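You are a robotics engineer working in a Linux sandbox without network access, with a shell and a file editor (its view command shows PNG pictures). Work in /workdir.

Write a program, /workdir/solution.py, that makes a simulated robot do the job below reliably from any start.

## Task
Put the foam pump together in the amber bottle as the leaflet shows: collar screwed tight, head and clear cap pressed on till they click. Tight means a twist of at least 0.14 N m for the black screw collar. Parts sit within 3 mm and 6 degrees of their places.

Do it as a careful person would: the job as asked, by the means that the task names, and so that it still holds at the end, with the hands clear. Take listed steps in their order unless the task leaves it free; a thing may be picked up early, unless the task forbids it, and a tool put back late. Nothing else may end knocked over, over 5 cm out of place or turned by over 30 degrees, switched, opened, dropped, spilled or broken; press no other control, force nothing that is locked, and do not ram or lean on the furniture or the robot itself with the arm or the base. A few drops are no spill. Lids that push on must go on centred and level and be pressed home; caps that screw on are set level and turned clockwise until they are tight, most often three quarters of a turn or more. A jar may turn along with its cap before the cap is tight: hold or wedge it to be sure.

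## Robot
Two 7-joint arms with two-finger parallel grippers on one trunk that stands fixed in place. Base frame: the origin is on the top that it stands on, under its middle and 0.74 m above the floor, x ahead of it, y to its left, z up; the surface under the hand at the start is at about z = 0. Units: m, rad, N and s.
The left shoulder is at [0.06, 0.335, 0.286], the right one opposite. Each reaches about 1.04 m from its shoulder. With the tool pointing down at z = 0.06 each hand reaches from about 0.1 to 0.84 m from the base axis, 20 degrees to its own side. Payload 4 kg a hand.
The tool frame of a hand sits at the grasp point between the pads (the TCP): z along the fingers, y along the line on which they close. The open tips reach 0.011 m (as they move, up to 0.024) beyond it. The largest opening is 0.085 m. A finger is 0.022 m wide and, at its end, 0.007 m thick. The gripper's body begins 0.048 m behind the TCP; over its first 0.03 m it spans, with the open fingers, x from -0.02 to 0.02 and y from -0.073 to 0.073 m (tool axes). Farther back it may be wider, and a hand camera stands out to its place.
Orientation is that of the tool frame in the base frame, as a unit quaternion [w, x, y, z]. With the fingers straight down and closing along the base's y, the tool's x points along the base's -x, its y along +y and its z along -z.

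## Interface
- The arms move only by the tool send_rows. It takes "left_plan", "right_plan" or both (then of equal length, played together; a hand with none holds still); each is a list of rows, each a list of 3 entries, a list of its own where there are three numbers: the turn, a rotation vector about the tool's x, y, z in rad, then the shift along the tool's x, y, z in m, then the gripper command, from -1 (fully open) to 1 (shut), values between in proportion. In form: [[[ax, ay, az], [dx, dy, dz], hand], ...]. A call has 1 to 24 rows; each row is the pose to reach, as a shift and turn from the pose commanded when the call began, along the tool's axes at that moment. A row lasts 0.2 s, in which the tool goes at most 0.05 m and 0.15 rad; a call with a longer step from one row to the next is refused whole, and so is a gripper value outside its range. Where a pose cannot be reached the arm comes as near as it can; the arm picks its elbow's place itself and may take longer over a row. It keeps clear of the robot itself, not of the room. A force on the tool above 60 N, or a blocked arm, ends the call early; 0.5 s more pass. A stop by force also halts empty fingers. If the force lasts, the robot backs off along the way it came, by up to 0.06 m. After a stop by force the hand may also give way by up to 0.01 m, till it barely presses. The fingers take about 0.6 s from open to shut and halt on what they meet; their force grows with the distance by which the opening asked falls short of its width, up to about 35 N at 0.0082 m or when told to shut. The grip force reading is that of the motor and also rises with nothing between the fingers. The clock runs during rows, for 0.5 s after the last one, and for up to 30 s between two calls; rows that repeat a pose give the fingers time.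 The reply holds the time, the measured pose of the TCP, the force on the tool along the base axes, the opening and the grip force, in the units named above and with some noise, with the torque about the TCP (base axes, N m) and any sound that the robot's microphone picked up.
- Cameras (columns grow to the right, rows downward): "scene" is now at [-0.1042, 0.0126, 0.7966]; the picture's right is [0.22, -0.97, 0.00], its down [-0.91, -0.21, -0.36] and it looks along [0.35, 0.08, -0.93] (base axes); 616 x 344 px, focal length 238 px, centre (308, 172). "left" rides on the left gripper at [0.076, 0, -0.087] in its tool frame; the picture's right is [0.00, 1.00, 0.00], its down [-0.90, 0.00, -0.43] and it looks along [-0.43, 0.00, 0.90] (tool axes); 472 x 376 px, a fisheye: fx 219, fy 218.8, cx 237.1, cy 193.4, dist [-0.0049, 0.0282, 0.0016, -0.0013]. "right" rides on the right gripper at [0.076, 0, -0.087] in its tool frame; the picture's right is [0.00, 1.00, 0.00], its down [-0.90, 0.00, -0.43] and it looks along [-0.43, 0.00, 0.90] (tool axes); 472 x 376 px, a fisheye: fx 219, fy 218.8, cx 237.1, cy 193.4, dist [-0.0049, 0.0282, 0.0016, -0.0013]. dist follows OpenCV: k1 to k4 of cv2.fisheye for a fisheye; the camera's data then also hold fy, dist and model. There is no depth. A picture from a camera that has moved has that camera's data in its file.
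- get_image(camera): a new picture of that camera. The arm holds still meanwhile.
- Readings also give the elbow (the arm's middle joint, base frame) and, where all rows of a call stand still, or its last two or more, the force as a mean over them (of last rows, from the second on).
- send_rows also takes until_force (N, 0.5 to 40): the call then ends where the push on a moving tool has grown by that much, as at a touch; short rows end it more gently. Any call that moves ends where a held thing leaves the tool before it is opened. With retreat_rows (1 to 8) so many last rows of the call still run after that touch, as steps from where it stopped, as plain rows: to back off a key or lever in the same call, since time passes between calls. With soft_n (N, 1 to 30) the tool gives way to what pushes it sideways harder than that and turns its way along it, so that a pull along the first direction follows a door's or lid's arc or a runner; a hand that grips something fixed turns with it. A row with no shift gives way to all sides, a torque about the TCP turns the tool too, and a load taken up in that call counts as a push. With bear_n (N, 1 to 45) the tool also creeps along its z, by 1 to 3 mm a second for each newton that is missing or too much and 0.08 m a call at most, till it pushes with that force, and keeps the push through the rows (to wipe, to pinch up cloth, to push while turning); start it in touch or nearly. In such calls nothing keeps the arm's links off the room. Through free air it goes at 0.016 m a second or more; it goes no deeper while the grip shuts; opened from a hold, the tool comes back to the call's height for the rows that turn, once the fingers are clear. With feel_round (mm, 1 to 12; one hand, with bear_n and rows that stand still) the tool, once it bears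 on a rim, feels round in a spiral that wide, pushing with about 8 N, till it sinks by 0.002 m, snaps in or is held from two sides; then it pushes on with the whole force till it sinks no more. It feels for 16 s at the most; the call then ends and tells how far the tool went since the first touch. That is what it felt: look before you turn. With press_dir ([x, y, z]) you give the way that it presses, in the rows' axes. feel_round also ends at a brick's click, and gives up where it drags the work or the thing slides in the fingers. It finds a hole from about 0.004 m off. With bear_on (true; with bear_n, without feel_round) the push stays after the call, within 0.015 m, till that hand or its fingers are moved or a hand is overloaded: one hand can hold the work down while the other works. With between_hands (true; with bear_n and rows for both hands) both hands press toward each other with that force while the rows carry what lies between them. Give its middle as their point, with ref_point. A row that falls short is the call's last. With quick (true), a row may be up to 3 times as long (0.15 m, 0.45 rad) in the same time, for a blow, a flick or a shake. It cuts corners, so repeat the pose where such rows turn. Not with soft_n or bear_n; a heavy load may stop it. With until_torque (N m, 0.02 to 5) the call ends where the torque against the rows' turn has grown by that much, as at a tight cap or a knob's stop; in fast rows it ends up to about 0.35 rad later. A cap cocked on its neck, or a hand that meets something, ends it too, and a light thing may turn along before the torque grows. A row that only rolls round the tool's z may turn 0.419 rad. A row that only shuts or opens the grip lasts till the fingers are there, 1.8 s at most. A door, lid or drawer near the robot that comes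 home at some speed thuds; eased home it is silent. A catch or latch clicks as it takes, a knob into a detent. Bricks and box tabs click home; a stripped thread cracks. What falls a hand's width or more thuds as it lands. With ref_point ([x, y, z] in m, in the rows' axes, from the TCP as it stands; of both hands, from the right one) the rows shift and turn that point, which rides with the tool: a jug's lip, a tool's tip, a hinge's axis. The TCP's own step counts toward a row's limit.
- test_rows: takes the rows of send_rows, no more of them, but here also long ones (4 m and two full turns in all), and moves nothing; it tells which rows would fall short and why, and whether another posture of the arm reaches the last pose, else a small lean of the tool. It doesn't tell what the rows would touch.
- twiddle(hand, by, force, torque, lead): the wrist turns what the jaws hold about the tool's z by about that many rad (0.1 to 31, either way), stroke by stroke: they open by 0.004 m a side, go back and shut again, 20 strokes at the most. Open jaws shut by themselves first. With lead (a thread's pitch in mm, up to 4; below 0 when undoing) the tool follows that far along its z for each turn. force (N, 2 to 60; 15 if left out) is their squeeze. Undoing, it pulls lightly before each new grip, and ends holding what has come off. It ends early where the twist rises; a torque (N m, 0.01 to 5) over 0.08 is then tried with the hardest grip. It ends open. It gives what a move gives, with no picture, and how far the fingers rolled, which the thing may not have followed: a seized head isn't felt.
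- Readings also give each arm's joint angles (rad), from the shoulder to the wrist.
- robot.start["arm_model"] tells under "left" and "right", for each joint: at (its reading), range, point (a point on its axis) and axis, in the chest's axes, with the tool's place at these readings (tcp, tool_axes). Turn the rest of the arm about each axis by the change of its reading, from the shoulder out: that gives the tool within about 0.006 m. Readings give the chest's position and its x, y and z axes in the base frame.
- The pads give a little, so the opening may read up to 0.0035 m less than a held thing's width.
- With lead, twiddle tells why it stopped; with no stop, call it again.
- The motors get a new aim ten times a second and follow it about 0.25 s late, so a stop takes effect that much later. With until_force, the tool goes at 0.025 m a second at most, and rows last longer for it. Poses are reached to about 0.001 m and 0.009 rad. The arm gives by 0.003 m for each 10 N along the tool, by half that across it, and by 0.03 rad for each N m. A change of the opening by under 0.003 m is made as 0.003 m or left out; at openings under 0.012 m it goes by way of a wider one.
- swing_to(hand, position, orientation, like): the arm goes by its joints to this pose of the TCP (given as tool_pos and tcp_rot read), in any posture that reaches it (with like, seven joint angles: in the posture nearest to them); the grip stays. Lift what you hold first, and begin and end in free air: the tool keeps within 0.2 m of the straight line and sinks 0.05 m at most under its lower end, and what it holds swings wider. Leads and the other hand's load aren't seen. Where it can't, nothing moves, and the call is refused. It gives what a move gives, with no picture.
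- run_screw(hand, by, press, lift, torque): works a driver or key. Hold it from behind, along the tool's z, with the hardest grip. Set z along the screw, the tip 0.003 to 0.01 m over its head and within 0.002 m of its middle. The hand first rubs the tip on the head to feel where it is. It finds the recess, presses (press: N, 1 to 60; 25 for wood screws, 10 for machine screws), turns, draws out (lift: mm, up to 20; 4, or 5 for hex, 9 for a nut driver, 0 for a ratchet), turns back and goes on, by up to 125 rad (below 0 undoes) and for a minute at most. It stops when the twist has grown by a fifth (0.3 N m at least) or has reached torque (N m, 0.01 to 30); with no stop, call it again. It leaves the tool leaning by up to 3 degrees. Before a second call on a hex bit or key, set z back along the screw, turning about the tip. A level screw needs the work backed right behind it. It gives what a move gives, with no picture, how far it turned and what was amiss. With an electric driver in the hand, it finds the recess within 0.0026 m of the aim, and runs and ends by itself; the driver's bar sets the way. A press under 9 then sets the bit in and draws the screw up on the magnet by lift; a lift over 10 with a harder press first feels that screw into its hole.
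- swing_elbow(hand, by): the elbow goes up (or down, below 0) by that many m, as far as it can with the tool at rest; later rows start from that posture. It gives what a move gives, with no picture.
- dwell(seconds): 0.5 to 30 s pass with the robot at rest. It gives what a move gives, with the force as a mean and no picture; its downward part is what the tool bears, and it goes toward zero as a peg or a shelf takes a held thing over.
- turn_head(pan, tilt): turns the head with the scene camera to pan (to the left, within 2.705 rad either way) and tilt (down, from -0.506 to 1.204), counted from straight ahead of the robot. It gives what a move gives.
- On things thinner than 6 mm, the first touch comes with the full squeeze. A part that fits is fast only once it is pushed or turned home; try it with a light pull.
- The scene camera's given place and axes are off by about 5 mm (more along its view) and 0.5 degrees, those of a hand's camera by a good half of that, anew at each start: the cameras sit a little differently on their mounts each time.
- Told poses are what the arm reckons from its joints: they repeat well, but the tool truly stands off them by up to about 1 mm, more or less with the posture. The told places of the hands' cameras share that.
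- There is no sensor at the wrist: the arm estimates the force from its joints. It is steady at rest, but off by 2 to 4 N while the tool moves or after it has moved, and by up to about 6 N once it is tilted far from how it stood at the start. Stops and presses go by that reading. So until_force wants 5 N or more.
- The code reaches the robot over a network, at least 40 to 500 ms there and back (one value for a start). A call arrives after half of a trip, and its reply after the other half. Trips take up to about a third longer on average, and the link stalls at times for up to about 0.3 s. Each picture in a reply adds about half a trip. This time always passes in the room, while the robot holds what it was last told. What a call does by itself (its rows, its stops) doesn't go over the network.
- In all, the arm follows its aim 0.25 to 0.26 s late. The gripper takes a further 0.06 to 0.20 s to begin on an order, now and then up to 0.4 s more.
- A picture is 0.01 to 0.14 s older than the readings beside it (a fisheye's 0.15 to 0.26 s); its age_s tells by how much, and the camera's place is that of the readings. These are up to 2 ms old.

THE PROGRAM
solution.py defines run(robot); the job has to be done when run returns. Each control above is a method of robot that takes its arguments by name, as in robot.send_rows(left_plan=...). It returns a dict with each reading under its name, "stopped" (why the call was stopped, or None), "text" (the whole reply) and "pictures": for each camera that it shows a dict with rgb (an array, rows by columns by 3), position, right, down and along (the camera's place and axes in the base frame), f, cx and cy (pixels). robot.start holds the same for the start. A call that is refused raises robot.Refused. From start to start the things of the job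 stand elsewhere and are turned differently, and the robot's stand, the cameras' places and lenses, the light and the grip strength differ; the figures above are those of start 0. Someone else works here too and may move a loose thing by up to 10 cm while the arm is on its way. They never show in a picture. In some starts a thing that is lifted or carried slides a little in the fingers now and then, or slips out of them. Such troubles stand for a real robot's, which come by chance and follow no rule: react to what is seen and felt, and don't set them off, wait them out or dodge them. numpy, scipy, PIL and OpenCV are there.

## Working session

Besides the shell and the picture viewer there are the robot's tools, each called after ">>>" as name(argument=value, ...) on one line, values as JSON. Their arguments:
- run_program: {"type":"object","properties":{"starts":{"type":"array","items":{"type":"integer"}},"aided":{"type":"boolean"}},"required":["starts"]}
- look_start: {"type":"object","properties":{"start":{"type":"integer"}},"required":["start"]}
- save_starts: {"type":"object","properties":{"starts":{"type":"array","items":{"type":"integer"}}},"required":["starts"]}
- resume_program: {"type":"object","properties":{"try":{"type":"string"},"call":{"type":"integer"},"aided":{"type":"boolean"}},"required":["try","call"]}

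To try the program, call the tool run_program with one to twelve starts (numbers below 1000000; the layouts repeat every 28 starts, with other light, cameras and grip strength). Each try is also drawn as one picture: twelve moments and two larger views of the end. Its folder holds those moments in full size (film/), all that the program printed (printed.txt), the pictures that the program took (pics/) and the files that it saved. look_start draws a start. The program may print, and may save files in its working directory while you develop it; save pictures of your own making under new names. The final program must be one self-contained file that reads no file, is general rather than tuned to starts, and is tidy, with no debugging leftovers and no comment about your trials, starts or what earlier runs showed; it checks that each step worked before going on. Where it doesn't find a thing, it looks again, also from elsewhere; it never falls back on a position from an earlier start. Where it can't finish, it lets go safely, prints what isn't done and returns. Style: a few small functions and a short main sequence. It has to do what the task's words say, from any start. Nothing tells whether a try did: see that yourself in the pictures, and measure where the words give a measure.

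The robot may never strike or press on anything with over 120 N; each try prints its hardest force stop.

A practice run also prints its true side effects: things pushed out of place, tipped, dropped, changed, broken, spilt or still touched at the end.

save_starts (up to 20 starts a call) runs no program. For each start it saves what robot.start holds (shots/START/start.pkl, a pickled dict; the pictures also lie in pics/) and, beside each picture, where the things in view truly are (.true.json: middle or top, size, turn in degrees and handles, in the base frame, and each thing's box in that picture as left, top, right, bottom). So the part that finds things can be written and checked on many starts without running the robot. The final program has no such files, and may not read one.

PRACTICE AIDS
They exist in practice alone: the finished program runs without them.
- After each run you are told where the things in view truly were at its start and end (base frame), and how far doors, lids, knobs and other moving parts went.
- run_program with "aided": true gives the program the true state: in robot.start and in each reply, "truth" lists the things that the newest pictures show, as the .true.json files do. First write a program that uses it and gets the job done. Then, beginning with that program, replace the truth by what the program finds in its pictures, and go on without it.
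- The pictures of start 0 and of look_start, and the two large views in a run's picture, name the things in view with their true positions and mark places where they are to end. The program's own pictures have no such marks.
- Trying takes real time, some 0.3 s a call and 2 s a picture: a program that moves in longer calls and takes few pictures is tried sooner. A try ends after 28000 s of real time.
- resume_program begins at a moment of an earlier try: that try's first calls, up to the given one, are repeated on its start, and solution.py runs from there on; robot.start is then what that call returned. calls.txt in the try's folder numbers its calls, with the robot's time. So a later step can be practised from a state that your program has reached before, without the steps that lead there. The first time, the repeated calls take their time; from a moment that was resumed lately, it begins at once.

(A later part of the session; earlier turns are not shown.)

```bash
cd /workdir && cat src/h_task.py; cat dev/exp21.py; cat dev/hook.py; cat dev/drop.py; cat dev/resume.py; cat dev/resume.txt; cat dev/build.sh
```

```text
# ---------------------------------------------------------------- handling the parts

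FIRM = 45.0
SHORT_OF_SEAT = 0.0025
STUCK = 0.008         # a part that has gone deeper than this would take along what it is stuck on
TIGHT = 0.3
PITCH = 0.003
PECKS = np.vstack([np.zeros(3), 1.3 * MM * heading(around(6)), 2.6 * MM * heading(around(12))])


def aim_anew(bench, arm, thing, tool):
    """Look at a thing from close by; a tool pose that was planned for it follows it to where it now shows."""
    last = bench.places[thing]
    confirm(bench, thing, [glance(bench, arm)])
    return bench.places[thing] @ inv(last) @ tool


def feel_depth(arm, tool):
    """How far below this pose the finger inside the seal is just clear of what lies there."""
    arm.ease(lifted(tool, 0.002))
    touched = not arm.move(lifted(tool, -0.01), 0.003, TOUCH)
    return min(0, arm.aim[2, 3] + 0.7 * MM - tool[2, 3]) * touched


def pick(bench, part, arm, grasp, q):
    """Take a part and lift it free."""
    arm.grip(grasp.opening)
    bench.send(arm, q)
    tool = aim_anew(bench, arm, part, bench.places[part] @ grasp.tool)
    arm.move(approach(tool))
    if part is SEAL:
        tool, grasp.tool = lifted(np.array([tool, grasp.tool]), feel_depth(arm, tool))
        arm.move(tool, 0.004)
    else:
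        arm.ease(tool)
    arm.grasp = grasp
    if norm(arm.tool[:3, 3] - tool[:3, 3]) < 0.002:
        arm.grip(grasp.band.width - grasp.band.squeeze)
    if not (arm.holding() and arm.width < grasp.band.width + 0.003):
        arm.grip(grasp.opening)
        arm.move(approach(tool))
        raise Trouble("the fingers did not get hold of it")
    arm.part, rise = part, bench.lift(part)
    del bench.places[part]
    arm.move(lifted(arm.aim, rise), 0.008)


def let_go(arm):
    """Open the fingers and draw them back along themselves."""
    arm.part = None
    arm.grip(arm.grasp.opening)
    arm.move(arm.aim @ pose(-0.045 * Z), 0.008)


def set_down(bench, arm, stances=(True, False)):
    """Put what the arm holds on a free place on the table, standing if it can, else lying."""
    plan = next(filter(None, (bench.plan_set_down(arm, arm.part, arm.grasp, standing) for standing in stances)), None)
    require(plan, "there is no way to set it down")
    bench.send(arm, plan[1])
    arm.move(lifted(plan[2] @ arm.grasp.tool, -MM), 0.003, TOUCH)
    bench.places[arm.part] = plan[2]
    let_go(arm)


def fetch(bench, part):
    """The arm that holds the part so that it can go in; a part that lies awkwardly is first set down in a better way."""
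    for _ in range(3):
        if not bench.cocked(part):
            locate(bench, part)
        plan = bench.plan_direct(part)
        if plan:
            pick(bench, part, *plan[1:])
            return plan[1]
        plan, standing = next(((plan, standing) for standing in (True, False) for plan in [bench.plan_shift(part, standing)] if plan), (None, None))
        require(plan, "neither hand can get at it")
        pick(bench, part, *plan[1:])
        set_down(bench, plan[1], [standing])
    raise Trouble("it keeps lying awkwardly")


def feel_in(arm, tool, pecks, slant):
    """Lower the held part at a slant till the tool is at this pose; where it is stopped, lift it a little and try beside.
    Tell how much too short it stays."""
    centre, least, peck, height = np.zeros(3), np.inf, 0, arm.aim[2, 3] - tool[2, 3]
    while peck < pecks:
        aim = pose(centre + PECKS[peck]) @ tool
        arm.move(pose(height * (Z + slant)) @ aim)
        arm.move(lifted(aim, -0.002), 0.003, TOUCH)
        short = arm.tool[2, 3] - tool[2, 3]
        if short < SHORT_OF_SEAT + arm.part.sinks:
            return 0
        if short < least - 0.002:
            centre, least, peck = centre + PECKS[peck], short, 0
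        peck, height = peck + 1, short + 0.002
        arm.move(lifted(aim, height))
    return short


def turn_toward(frame, other):
    """The turn about its z that brings a frame nearest to another."""
    axes = frame[:3, :3].T @ other[:3, :3]
    return np.arctan2(axes[1, 0] - axes[0, 1], axes[0, 0] + axes[1, 1])


def release_pose(bench, arm, lookers):
    """The tool's pose for letting go of the held part, from fresh views of it and of the bottle."""
    part, views = arm.part, [view_of(bench, picture_of(bench, own.side), own, loaded=False) for own in lookers]
    check_hold(bench, arm, views)
    confirm(bench, BOTTLE, views, moved(arm.tool @ inv(arm.grasp.tool), part.solids))
    seat = lifted(bench.places[BOTTLE], part.seat) @ turn(Z, turn_toward(bench.places[BOTTLE], arm.aim @ inv(arm.grasp.tool)))
    above = release_height(part, arm.grasp.band.width, arm.grasp.tool, bench.stack(), 0)
    return lifted(seat @ arm.grasp.tool, part.proud + part.catch + min(above, part.drop))


def lower(bench, arm):
    """Bring the held part down into its place, looking again each time that it is held up; tell how much too short it stays."""
    lookers = watchers(bench, arm)
    tool = release_pose(bench, arm, lookers)
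    for pecks in (1, 7, len(PECKS)):
        if pecks > 1:
            with suppress(Trouble):
                tool = release_pose(bench, arm, lookers)
        short = feel_in(arm, tool, pecks, 0.07 * bench.spout)      # the cap's rim passes wide of the spout
        if not short:
            break
    if arm.part.catch and short < STUCK:
        arm.move(lifted(arm.tool, -0.011), 0.002, 3 * TOUCH)
    return short


def take_back(bench, arm, hover, short):
    """Lift a part that does not go in, to be taken anew; a cap that stays far up is the wrong way round."""
    arm.move(lifted(arm.aim, hover - arm.aim[2, 3]), 0.008)
    if arm.part is CAP and short > 0.04:
        arm.grasp.tool = pose(CAP.height * Z) @ turn(X, np.pi) @ arm.grasp.tool
    else:
        set_down(bench, arm)


def put(bench, arm):
    """Carry the held part over the bottle, feel it into its place and let go; if it slips there, it may be in all the same."""
    part, plan = arm.part, bench.plan_put(arm, arm.part, arm.grasp)
    require(plan, "the hand can't bring it to the bottle")
    bench.send(arm, plan[1])
    arm.clicked = bench.other(arm).clicked = False
    hover, short = arm.aim[2, 3], 0
    try:
        short = lower(bench, arm)
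    except Trouble:
        if arm.part:
            raise
    if short >= STUCK:
        take_back(bench, arm, hover, short)
        raise Trouble("it does not go in")
    if arm.part is SEAL:      # sliding deeper frees the inner finger if the ring clings to it
        arm.part = None
        arm.grip(0.0135)
        arm.move(lifted(arm.tool, -0.015), 0.002, 30)
    let_go(arm)
    bench.fitted[part] = part.seat + part.proud


def grip_height(bench):
    return bench.fitted[COLLAR] + 0.009 + tip_reach(0.047)


def slide_bottle(bench, holder, tool):
    """Slide the held bottle along the table till the tool is at this pose."""
    start = holder.aim
    holder.move(tool, 0.004, 3 * TOUCH)
    bench.places[BOTTLE] = pose((holder.aim @ inv(start) @ bench.places[BOTTLE])[:3, 3] * [1, 1, 0])


def screw_tight(bench):
    """Hold the bottle with one hand, slid to where there is room, and turn the collar with the other until it resists."""
    plan = next(filter(None, (bench.plan_hold(grip_height(bench), shift) for shift in bench.roomy_shifts())), None)
    require(plan, "neither hand can hold the bottle")
    _, holder, q, tool, slide = plan
    holder.grip(OPEN)
    bench.send(holder, q)
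    tool = aim_anew(bench, holder, BOTTLE, tool)
    holder.move(approach(tool))
    try:
        require(holder.ease(tool), "the hand met something on its way to the bottle")
        holder.grip(0.047)
        require(0.052 < holder.width < 0.06, "the fingers missed the bottle")
        slide_bottle(bench, holder, slide @ tool)
        require(any(twist_collar(bench, bench.other(holder)) for _ in range(8)), "it does not get tight")
        bench.park(bench.other(holder))
        slide_bottle(bench, holder, tool)
    finally:
        holder.grip(OPEN)
        holder.move(approach(holder.aim), 0.008)


def twist_collar(bench, arm):
    """Turn the collar on by one series of strokes; tell whether it got tight."""
    plan = bench.plan_above(arm, bench.over_bottle(grip_height(bench)), bench.other(arm).balls())
    require(plan, "the hand can't get above the collar")
    arm.grip(0.07)
    bench.go(arm, plan[2])
    tool = aim_anew(bench, arm, BOTTLE, plan[3])
    arm.move(lifted(tool, 0.04))
    try:
        require(arm.ease(tool), "the hand met something on its way to the collar")
        arm.read(bench.robot.twiddle(hand=arm.side, by=20, force=20, torque=TIGHT, lead=PITCH / MM))
        bench.fitted[COLLAR] = max(COLLAR.seat, bench.fitted[COLLAR] - PITCH * arm.reply["fingers rolled"] / (2 * np.pi))
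        return "torque asked for" in str(arm.reply["stopped"])
    finally:
        arm.grip(0.07)
        arm.move(lifted(arm.aim, 0.05), 0.008)


def press_home(bench, part):
    """Press on the top of a part with the finger tips until it clicks or sits, keeping them from straying as the arm gives."""
    opening, force = (0.018, 2 * TOUCH) if part is BARREL else (0, FIRM)
    top = bench.over_bottle(bench.fitted[part] + part.height + tip_reach(opening))
    plan = best_of((bench.plan_above(arm, top) for arm in bench.arms), 2)
    require(plan, "neither hand can get above it")
    _, arm, q, tool = plan
    arm.grip(opening)
    bench.send(arm, q)
    tool = aim_anew(bench, arm, BOTTLE, tool)
    arm.move(lifted(tool, 0.015))
    way, unloaded = [arm.aim], arm.force[2]
    while len(way) < 28 and not bench.clicked() and arm.force[2] - unloaded < force:
        stray = ((arm.tool - tool) @ [0, 0, tip_reach(0), 1])[:3] * [1, 1, 0]
        way.append(pose(-1.3 * stray * (arm.force[2] - unloaded > 3) - 0.002 * Z) @ arm.aim)
        arm.move(way[-1])
    arm.move(way[0], 0.004)
    arm.move(lifted(tool, 0.04))


def add(bench, part):
    """Get one part into its place and make it fast."""
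    if part not in bench.fitted:
        put(bench, bench.holder() or fetch(bench, part))
        require(inspect(bench, part) < np.inf, "it is not in its place")
    if part.proud or bench.fitted[part] > part.seat:
        screw_tight(bench) if part is COLLAR else press_home(bench, part)
        bench.fitted[part] = part.seat
        require(inspect(bench, part) < HOME, "it is not home")


def recover(bench, missing, afresh):
    """Take stock after a trouble: find the bottle again and see what has stayed on it; to start afresh, set down what is held."""
    part = missing[0]
    if bench.holder() and afresh:
        set_down(bench, bench.holder())
    locate(bench, BOTTLE)
    if bench.on_bottle(part):
        inspect(bench, part)
    if bench.fitted and not (bench.holder() or part in bench.fitted or bench.cocked(part)):
        below = list(bench.fitted)[-1]
        if not below.proud and inspect(bench, below) == np.inf:
            missing.insert(0, below)


def assemble(bench, missing):
    """Work off the missing parts in their order, starting over where a step fails."""
    failures = []
    while missing:
        count = failures.count(missing[0])
        require(count < 8, f"gave up on the {missing[0].name}")
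        try:
            if count:
                recover(bench, missing, count % 2 == 0)
            add(bench, missing[0])
            del missing[0]
        except Trouble as trouble:
            print(f"{missing[0].name}: {trouble}")
            failures.append(missing[0])


def withdraw(bench):
    """Let go of everything and take both hands away."""
    for arm in bench.arms:
        with suppress(Trouble):
            if arm.part:
                set_down(bench, arm)
        with suppress(Trouble):
            if arm in bench.parking:
                bench.park(arm)


def run(robot):
    bench, missing = Bench(robot), list(PARTS)
    try:
        for arm in bench.arms:
            calibrate(arm, robot.start["pictures"][arm.side])
        scan_room(bench)
        for arm in bench.arms:
            bench.choose_parking(arm)
        survey(bench)
        assemble(bench, missing)
    except Trouble as trouble:
        print(trouble)
    withdraw(bench)
    print("Not done: " + ", ".join(part.name for part in missing) if missing else "The pump is put together.")

def run(robot):
    import pickle
    np.set_printoptions(precision=2, suppress=True, linewidth=200)
    start = pickle.load(open('/workdir/runs/072_start58/records.pkl', 'rb'))['start']
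    robot.start.update({k: start[k] for k in ('arm_model', 'chest position')})
    holder, arm = [Arm(robot, s, {}) for s in ('left', 'right')]
    arm.opening = 0.07
    robot.get_image(camera='right'); robot.get_image(camera='scene')
    home = arm.tool.copy()
    def say(s):
        r = arm.reply; T = {t['name']: t for t in r.get('truth', [])}; c = T.get(COLLAR.name, {})
        print('%-6s' % s, 't%.0f' % r.get('t', 0), 'dev', (1000 * (arm.tool - home)[:3, 3]).round(1), 'lean %.1f' % np.degrees(np.arccos(min(1, -arm.tool[2, 2]))), 'q', arm.q[[0, 2, 4, 6]], 'F', arm.force, 'T', r['right_wrist_torque'][2], r['left_wrist_torque'][2], 'w%.1f' % (1000 * arm.width), c.get('centre'), c.get('tilt'), c.get('yaw'), (r.get('stopped') or '')[:60])
    def roll(angle, step, sink=0., **k):
        n = int(abs(angle) / step + .99); grip = 1 - 2 * arm.opening / OPEN
        rows = [[[0, 0, angle * i / n], [0, 0, sink * i / n], grip] for i in range(1, n + 1)]
        aim = arm.aim @ turn(Z, angle) @ pose(sink * Z)
        r = robot.send_rows(right_plan=rows, **k); arm.read(r, None if r['stopped'] else aim)
        return not r['stopped']
    arm.move(arm.aim); say('start')
    for a in (-1.35, 1.35, 1.35, -1.35):
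        roll(a, .4); say('free')
    roll(-1.35, .4); say('back')
    for k in range(6):
        arm.grip(0.04); say('grip')
        ok = roll(1.35, .2, 0.00065, until_torque=0.3); say('turn')
        if ok: ok = roll(1.35, .2, 0.00065, until_torque=0.3); say('turn')
        if not ok:
            arm.read(robot.dwell(seconds=0.6)); say('dwell')
            roll(0.2, .05, until_torque=0.2); say('more')
            arm.grip(0.07); say('open')
            break
        arm.grip(0.07)
        roll(-2.7, .4); say('back')

# ---- dev hook: logs beliefs against the truth and keeps replayable records
import pickle, time, traceback, os, zlib
np.set_printoptions(precision=3, suppress=True, linewidth=200)
LOG, RECORDS, TRUTH, STATE = [], [], {}, dict(call=0, t=0., depth=0, bench=None)
SHORT = {t.name: k for k, t in dict(seal=SEAL, barrel=BARREL, spring=SPRING, piston=PISTON, collar=COLLAR, gauze=GAUZE, head=HEAD, cap=CAP, bottle=BOTTLE, board=BOARD, leaflet=LEAFLET).items()}
def log(*a):
    LOG.append('%4d %5.0f ' % (STATE['call'], STATE['t']) + ' ' * STATE['depth'] + ' '.join(map(str, a)))
    with open('log.txt', 'a') as f: f.write(LOG[-1] + '\n')
def mm(v): return '[' + ' '.join('%.1f' % (1000 * x) for x in np.ravel(v)) + ']'
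class Spy:
    def __init__(s, robot): s.r, s.start, s.Refused = robot, robot.start, robot.Refused; s.note(robot.start)
    def note(s, rep):
        STATE['t'] = rep.get('t', STATE['t'])
        for t in rep.get('truth') or []:
            if t['name'] in NAMES and t['centre'][2] < 0.7:
                old = TRUTH.get(t['name']); TRUTH[t['name']] = t
                b = STATE['bench']; held = b and any(a.part is NAMES[t['name']] or norm(a.tool[:3, 3] - t['centre']) < .08 and a.grasp and a.holding() for a in b.arms)
                if old and not held and norm(np.subtract(old['centre'], t['centre'])) > 0.0025: log('  TRUTH moved', SHORT[t['name']], old['centre'], '->', t['centre'], 'tilt', t['tilt'])
    def __getattr__(s, name):
        def call(**k):
            try: rep = getattr(s.r, name)(**k)
            except s.r.Refused as e: STATE['call'] += 1; log('  refused', name, str(e)[:100]); raise
            STATE['call'] += 1; s.note(rep)
            if rep.get('stopped') and 'until_force' not in k or rep.get('stopped') and 'changed by' not in rep['stopped']: log('  STOP', name, rep['stopped'][:200])
            for a in STATE['bench'].arms if STATE['bench'] and 'left_tool_pos' in rep else []:
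                t = a.part and next((t for t in rep.get('truth') or [] if t['name'] == a.part.name), None)
                if t:
                    rot = Rotation.from_quat(np.roll(rep[a.side + '_tcp_rot'], -1)).as_matrix()
                    now = np.r_[(np.array(t['centre']) - rep[a.side + '_tool_pos']) @ rot]
                    if STATE.get('hold') and STATE['hold'][0] is a.grasp and norm(now - STATE['hold'][1]) > .0022:
                        log('  SLID', SHORT[a.part.name], mm(now - STATE['hold'][1]), 'up in tool', rot[2], 'tilt', t['tilt'], 'w', rep[a.side + '_grip_width'], 'in', name); STATE['hold'] = None
                    if not STATE.get('hold') or STATE['hold'][0] is not a.grasp: STATE['hold'] = (a.grasp, now)
            if rep.get('heard'): log('  heard', rep['heard'])
            if name == 'twiddle': log('  twiddle', {a: b for a, b in rep.items() if not a.startswith(('left', 'right', 'chest', 'head', 'text', 'pictures', 'truth'))}, rep[k['hand'] + '_tool_pos'], '|', [l for l in rep['text'].split('\n') if not l.startswith(('left', 'right', 'chest', 'head', 't:'))])
            return rep
        return call
def off(thing, place):
    t = TRUTH.get(thing.name)
    if not t or place is None: return '?'
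    if thing in (BOARD, LEAFLET): return mm((place[:3, 3] - t['centre'])[:2])
    mid = (place @ [0.0035 * (thing is HEAD), 0, thing.height / 2, 1])[:3]
    return mm(mid - t['centre']) + ' tilt %.0f/%d' % (np.degrees(np.arccos(np.clip(place[2, 2], -1, 1))), t['tilt'])
_view_init = View.__init__
def view_init(s, picture, balls, arm=None): _view_init(s, picture, balls, arm); s.raw = (picture, balls, arm and arm.side)
View.__init__ = view_init
PICS = {}
def packed(a):
    if isinstance(a, View): return ('view', packed(a.raw[0]), *a.raw[1:], a.frame.copy())
    if isinstance(a, dict) and 'rgb' in a:
        PICS.setdefault(id(a), (a, len(PICS))); return ('pic', PICS[id(a)][1])
    if isinstance(a, Thing): return ('thing', a.name)
    if isinstance(a, Arm): return ('arm', a.side)
    if isinstance(a, Bench): return ('bench', snapshot(a))
    if isinstance(a, Grasp): return ('grasp', dict(vars(a), band=dict(vars(a.band))))
    if isinstance(a, list): return ('list', [packed(x) for x in a])
    return ('raw', a)
def snapshot(b):
    out = {k: v for k, v in vars(b).items() if k not in ('robot', 'arms', 'places', 'fitted', 'parking', 'clues')}
    out.update(room=list(b.room), places={k.name: v for k, v in b.places.items()}, fitted={k.name: v for k, v in b.fitted.items()}, parking={a.side: q for a, q in b.parking.items()},
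        arms=[dict({k: v for k, v in vars(a).items() if k not in ('robot', 'chain', 'reply', 'clues')}, part=a.part and a.part.name, grasp=a.grasp and dict(vars(a.grasp), band=vars(a.grasp.band)), low=a.chain.low.copy(), high=a.chain.high.copy()) for a in b.arms])
    return out
FINDS = []
_convincing = convincing
def convincing(thing, find):
    if not FINDS or FINDS[-1] is not find: FINDS.append(find)
    return _convincing(thing, find)
def traced(name, after=None, keep=False, before=None):
    fn = globals()[name]
    def wrapper(*a, **k):
        if isinstance(a[0], Bench): STATE['bench'] = a[0]
        names = ' '.join(SHORT[x.name] if isinstance(x, Thing) else x.side if isinstance(x, Arm) else '' for x in a).strip()
        if keep: RECORDS.append(dict(fn=name, call=STATE['call'], args=[packed(x) for x in (a if isinstance(a[0], Bench) else (STATE['bench'], *a))], kw=k, truth=dict(TRUTH)))
        if not after: log(name, names, before(*a) if before else '')
        STATE['depth'] += 1; t0 = time.process_time(); n = len(FINDS); res = 'RAISED'
        try: res = fn(*a, **k); return res
        except Trouble as e:
            if not getattr(e, 'logged', 0): log('TROUBLE', e); e.logged = 1
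            raise
        finally:
            STATE['depth'] -= 1
            if after: log(name, names, '->', bool(res) if name == 'spot' else '', ' '.join('q%.2f/%d' % (f.quality, f.length) for f in FINDS[n:]), after(*a), 'cpu %.1f' % (time.process_time() - t0))
    globals()[name] = wrapper
def grasp_text(b, part, arm, g, q):
    T = b.places[part] @ g.tool
    return 'w%.1f ' % (1000 * g.band.width) + 'g%.1f tilt%4.0f vert%3.0f h%3.0f op%2.0f' % (g.cost, np.degrees(np.arctan2(-g.tool[2, 0], -g.tool[2, 2])), np.degrees(np.arccos(min(1, -T[2, 2]))), 1000 * (g.tool @ [0, 0, tip_reach(g.band.width) - .01, 1])[2], 1000 * (g.opening - g.band.width) / 2)
for _n in ('survey', 'locate', 'set_down', 'put', 'inspect', 'screw_tight', 'slide_bottle', 'twist_collar', 'press_home', 'recover', 'withdraw'): traced(_n)
traced('add', keep=True)
traced('watchers', lambda b, a: 'parked' if b.parked(b.other(a)) else '')
traced('pick', before=grasp_text)
traced('scan_room', lambda b: ' '.join(off(t, b.places.get(t)) for t in (BOTTLE, BOARD)))
traced('refit', lambda b, t, *a: off(t, b.places[t]) + ' yaw %.1f' % np.degrees(np.arctan2(*b.places[t][1::-1, 0])), True)
traced('spot', lambda b, t, *a: off(t, FINDS[-1].place), True)
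traced('confirm', lambda b, t, *a: off(t, b.places.get(t)), True)
traced('straighten', lambda b, v: off(BOARD, b.places[BOARD]) + ' ' + ' '.join('%s %d %s' % (a.side, sum(x.arm is a for x in v), np.degrees(Rotation.from_matrix(a.camera_error[:3, :3]).as_rotvec()).round(2)) for a in b.arms), True)
traced('check_hold', lambda b, arm, *a: off(arm.part, arm.tool @ inv(arm.grasp.tool)), True)
def fitted_text(b, t, *a):
    f = FOUND[-1]; return 'q%.2f/%d ' % (f.quality, f.length) + off(t, f.place) + ' true %s' % (TRUTH.get(t.name) or {}).get('centre')
FOUND = []
_spot_fitted = spot_fitted
def spot_fitted(*a): FOUND.append(_spot_fitted(*a)); return FOUND[-1]
traced('spot_fitted', fitted_text, True)
_move = Arm.move
def move(s, target, step=0.02, touch=None, **k):
    ok = _move(s, target, step, touch, **k)
    if touch or not ok or s.opening == 0 and s.force[2] > 3: log('  move', s.side, 'touch', touch, ok, 'at', mm(s.tool[:3, 3]), 'short', mm(s.tool[:3, 3] - target[:3, 3]), 'F', s.force, 'w', mm(s.width))
    return ok
Arm.move = move
_grip = Arm.grip
def grip(s, opening): _grip(s, opening); log('  grip', s.side, mm(opening), '->', mm(s.width), 'gf', s.reply[s.side + '_grasp_force'], 'F', s.force)
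Arm.grip = grip
def logged_swing(self, q, halvings=3):
    q0 = self.q
    try: ok = _swing(self, q, halvings)
    except Trouble:
        log('STOPPED swing', self.side, q0, q, self.chain.forward(np.array([q0, q]))[0][:, :3, 3]); raise
    if halvings == 3 and not ok: log('  swing astray', self.side, q0, q, 'got', self.q)
    return ok
Arm.swing = logged_swing
_run = run
def run(robot):
    try: _run(Spy(robot))
    except Exception: log(traceback.format_exc()); print(traceback.format_exc()[-700:])
    log('END cpu %.0f' % time.process_time())
    print('calls', STATE['call'], 't', STATE['t'], 'cpu %.0f' % time.process_time())
    pics = [dict(p, rgb=cv2.imencode('.png', np.asarray(p['rgb']))[1]) for p, _ in PICS.values()]
    pickle.dump(dict(records=RECORDS, pics=pics, start={k: v for k, v in robot.start.items() if k != 'pictures'}), open('records.pkl', 'wb'))

# ---- dev: practise recovery by letting go of some parts on the way
_go = Bench.go
DROPS = []
def dropping_go(self, arm, q):
    if not DROPS:
        rng = np.random.default_rng(int(1e4 * sum(np.abs(self.robot.start['left_tool_pos']))) + int(1e4 * sum(np.abs(self.robot.start['right_tool_pos']))))
        w = np.array([2, 1, 5, 3, 3, 7, 3, 5.])
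        DROPS.extend([rng] + [PARTS[i] for i in rng.choice(8, 3, replace=False, p=w / w.sum())])
    if arm.part in DROPS[1:]:
        DROPS.remove(arm.part)
        way = self.way(arm, q)
        if way:
            arm.swing(arm.q + DROPS[0].uniform(.15, .85) * (way[0] - arm.q))
        log('DROP', arm.part.name, 'at', mm(arm.tool[:3, 3]))
        arm.grip(arm.width + .03)
    return _go(self, arm, q)
Bench.go = dropping_go

# ---- dev: go on from an 'add' record of one of the runs listed in dev/resume.txt
_fresh = run
def run(robot):
    import pickle
    if robot.start.get("t", 9) < 1: return _fresh(robot)
    best = (9, None, None)
    for name in open('/workdir/dev/resume.txt').read().split():
        d = pickle.load(open(f'/workdir/runs/{name}/records.pkl', 'rb'))
        for rec in d['records']:
            if rec['fn'] == 'add':
                miss = max(np.abs(a['q'] - robot.start[a['side'] + '_joint angles']).max() for a in rec['args'][0][1]['arms'])
                if miss < best[0]: best = (miss, rec, d['start'])
    miss, rec, start = best
    robot.start.update({k: start[k] for k in ('arm_model', 'chest position')})
    b, snap = Bench(robot), rec['args'][0][1]
    for k, v in snap.items():
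        if k not in ('places', 'fitted', 'parking', 'arms'): setattr(b, k, v)
    b.places = {NAMES[k]: v for k, v in snap['places'].items()}; b.fitted = {NAMES[k]: v for k, v in snap['fitted'].items()}
    b.parking = {a: snap['parking'][a.side] for a in b.arms}
    for a, d in zip(b.arms, snap['arms']):
        d = dict(d); a.chain.low, a.chain.high = d.pop('low'), d.pop('high'); vars(a).update(d); a.part = a.grasp = None
    STATE['call'] = rec['call']; TRUTH.update(rec['truth']); STATE['bench'] = b; log('RESUMED miss', miss)
    missing = PARTS[PARTS.index(NAMES[rec['args'][1][1]]):]
    if 'EXPERIMENT' in globals(): return EXPERIMENT(b, robot)
    try:
        assemble(b, missing)
    except Trouble as trouble: print(trouble)
    withdraw(b)
    print('missing', [p.name for p in missing])
064_start37 064_start38 064_start42 064_start43 064_start48
#!/bin/bash
# usage: dev/build.sh [extra files appended]
cd /workdir && cat src/[a-z]_*.py "$@" > solution.py
```

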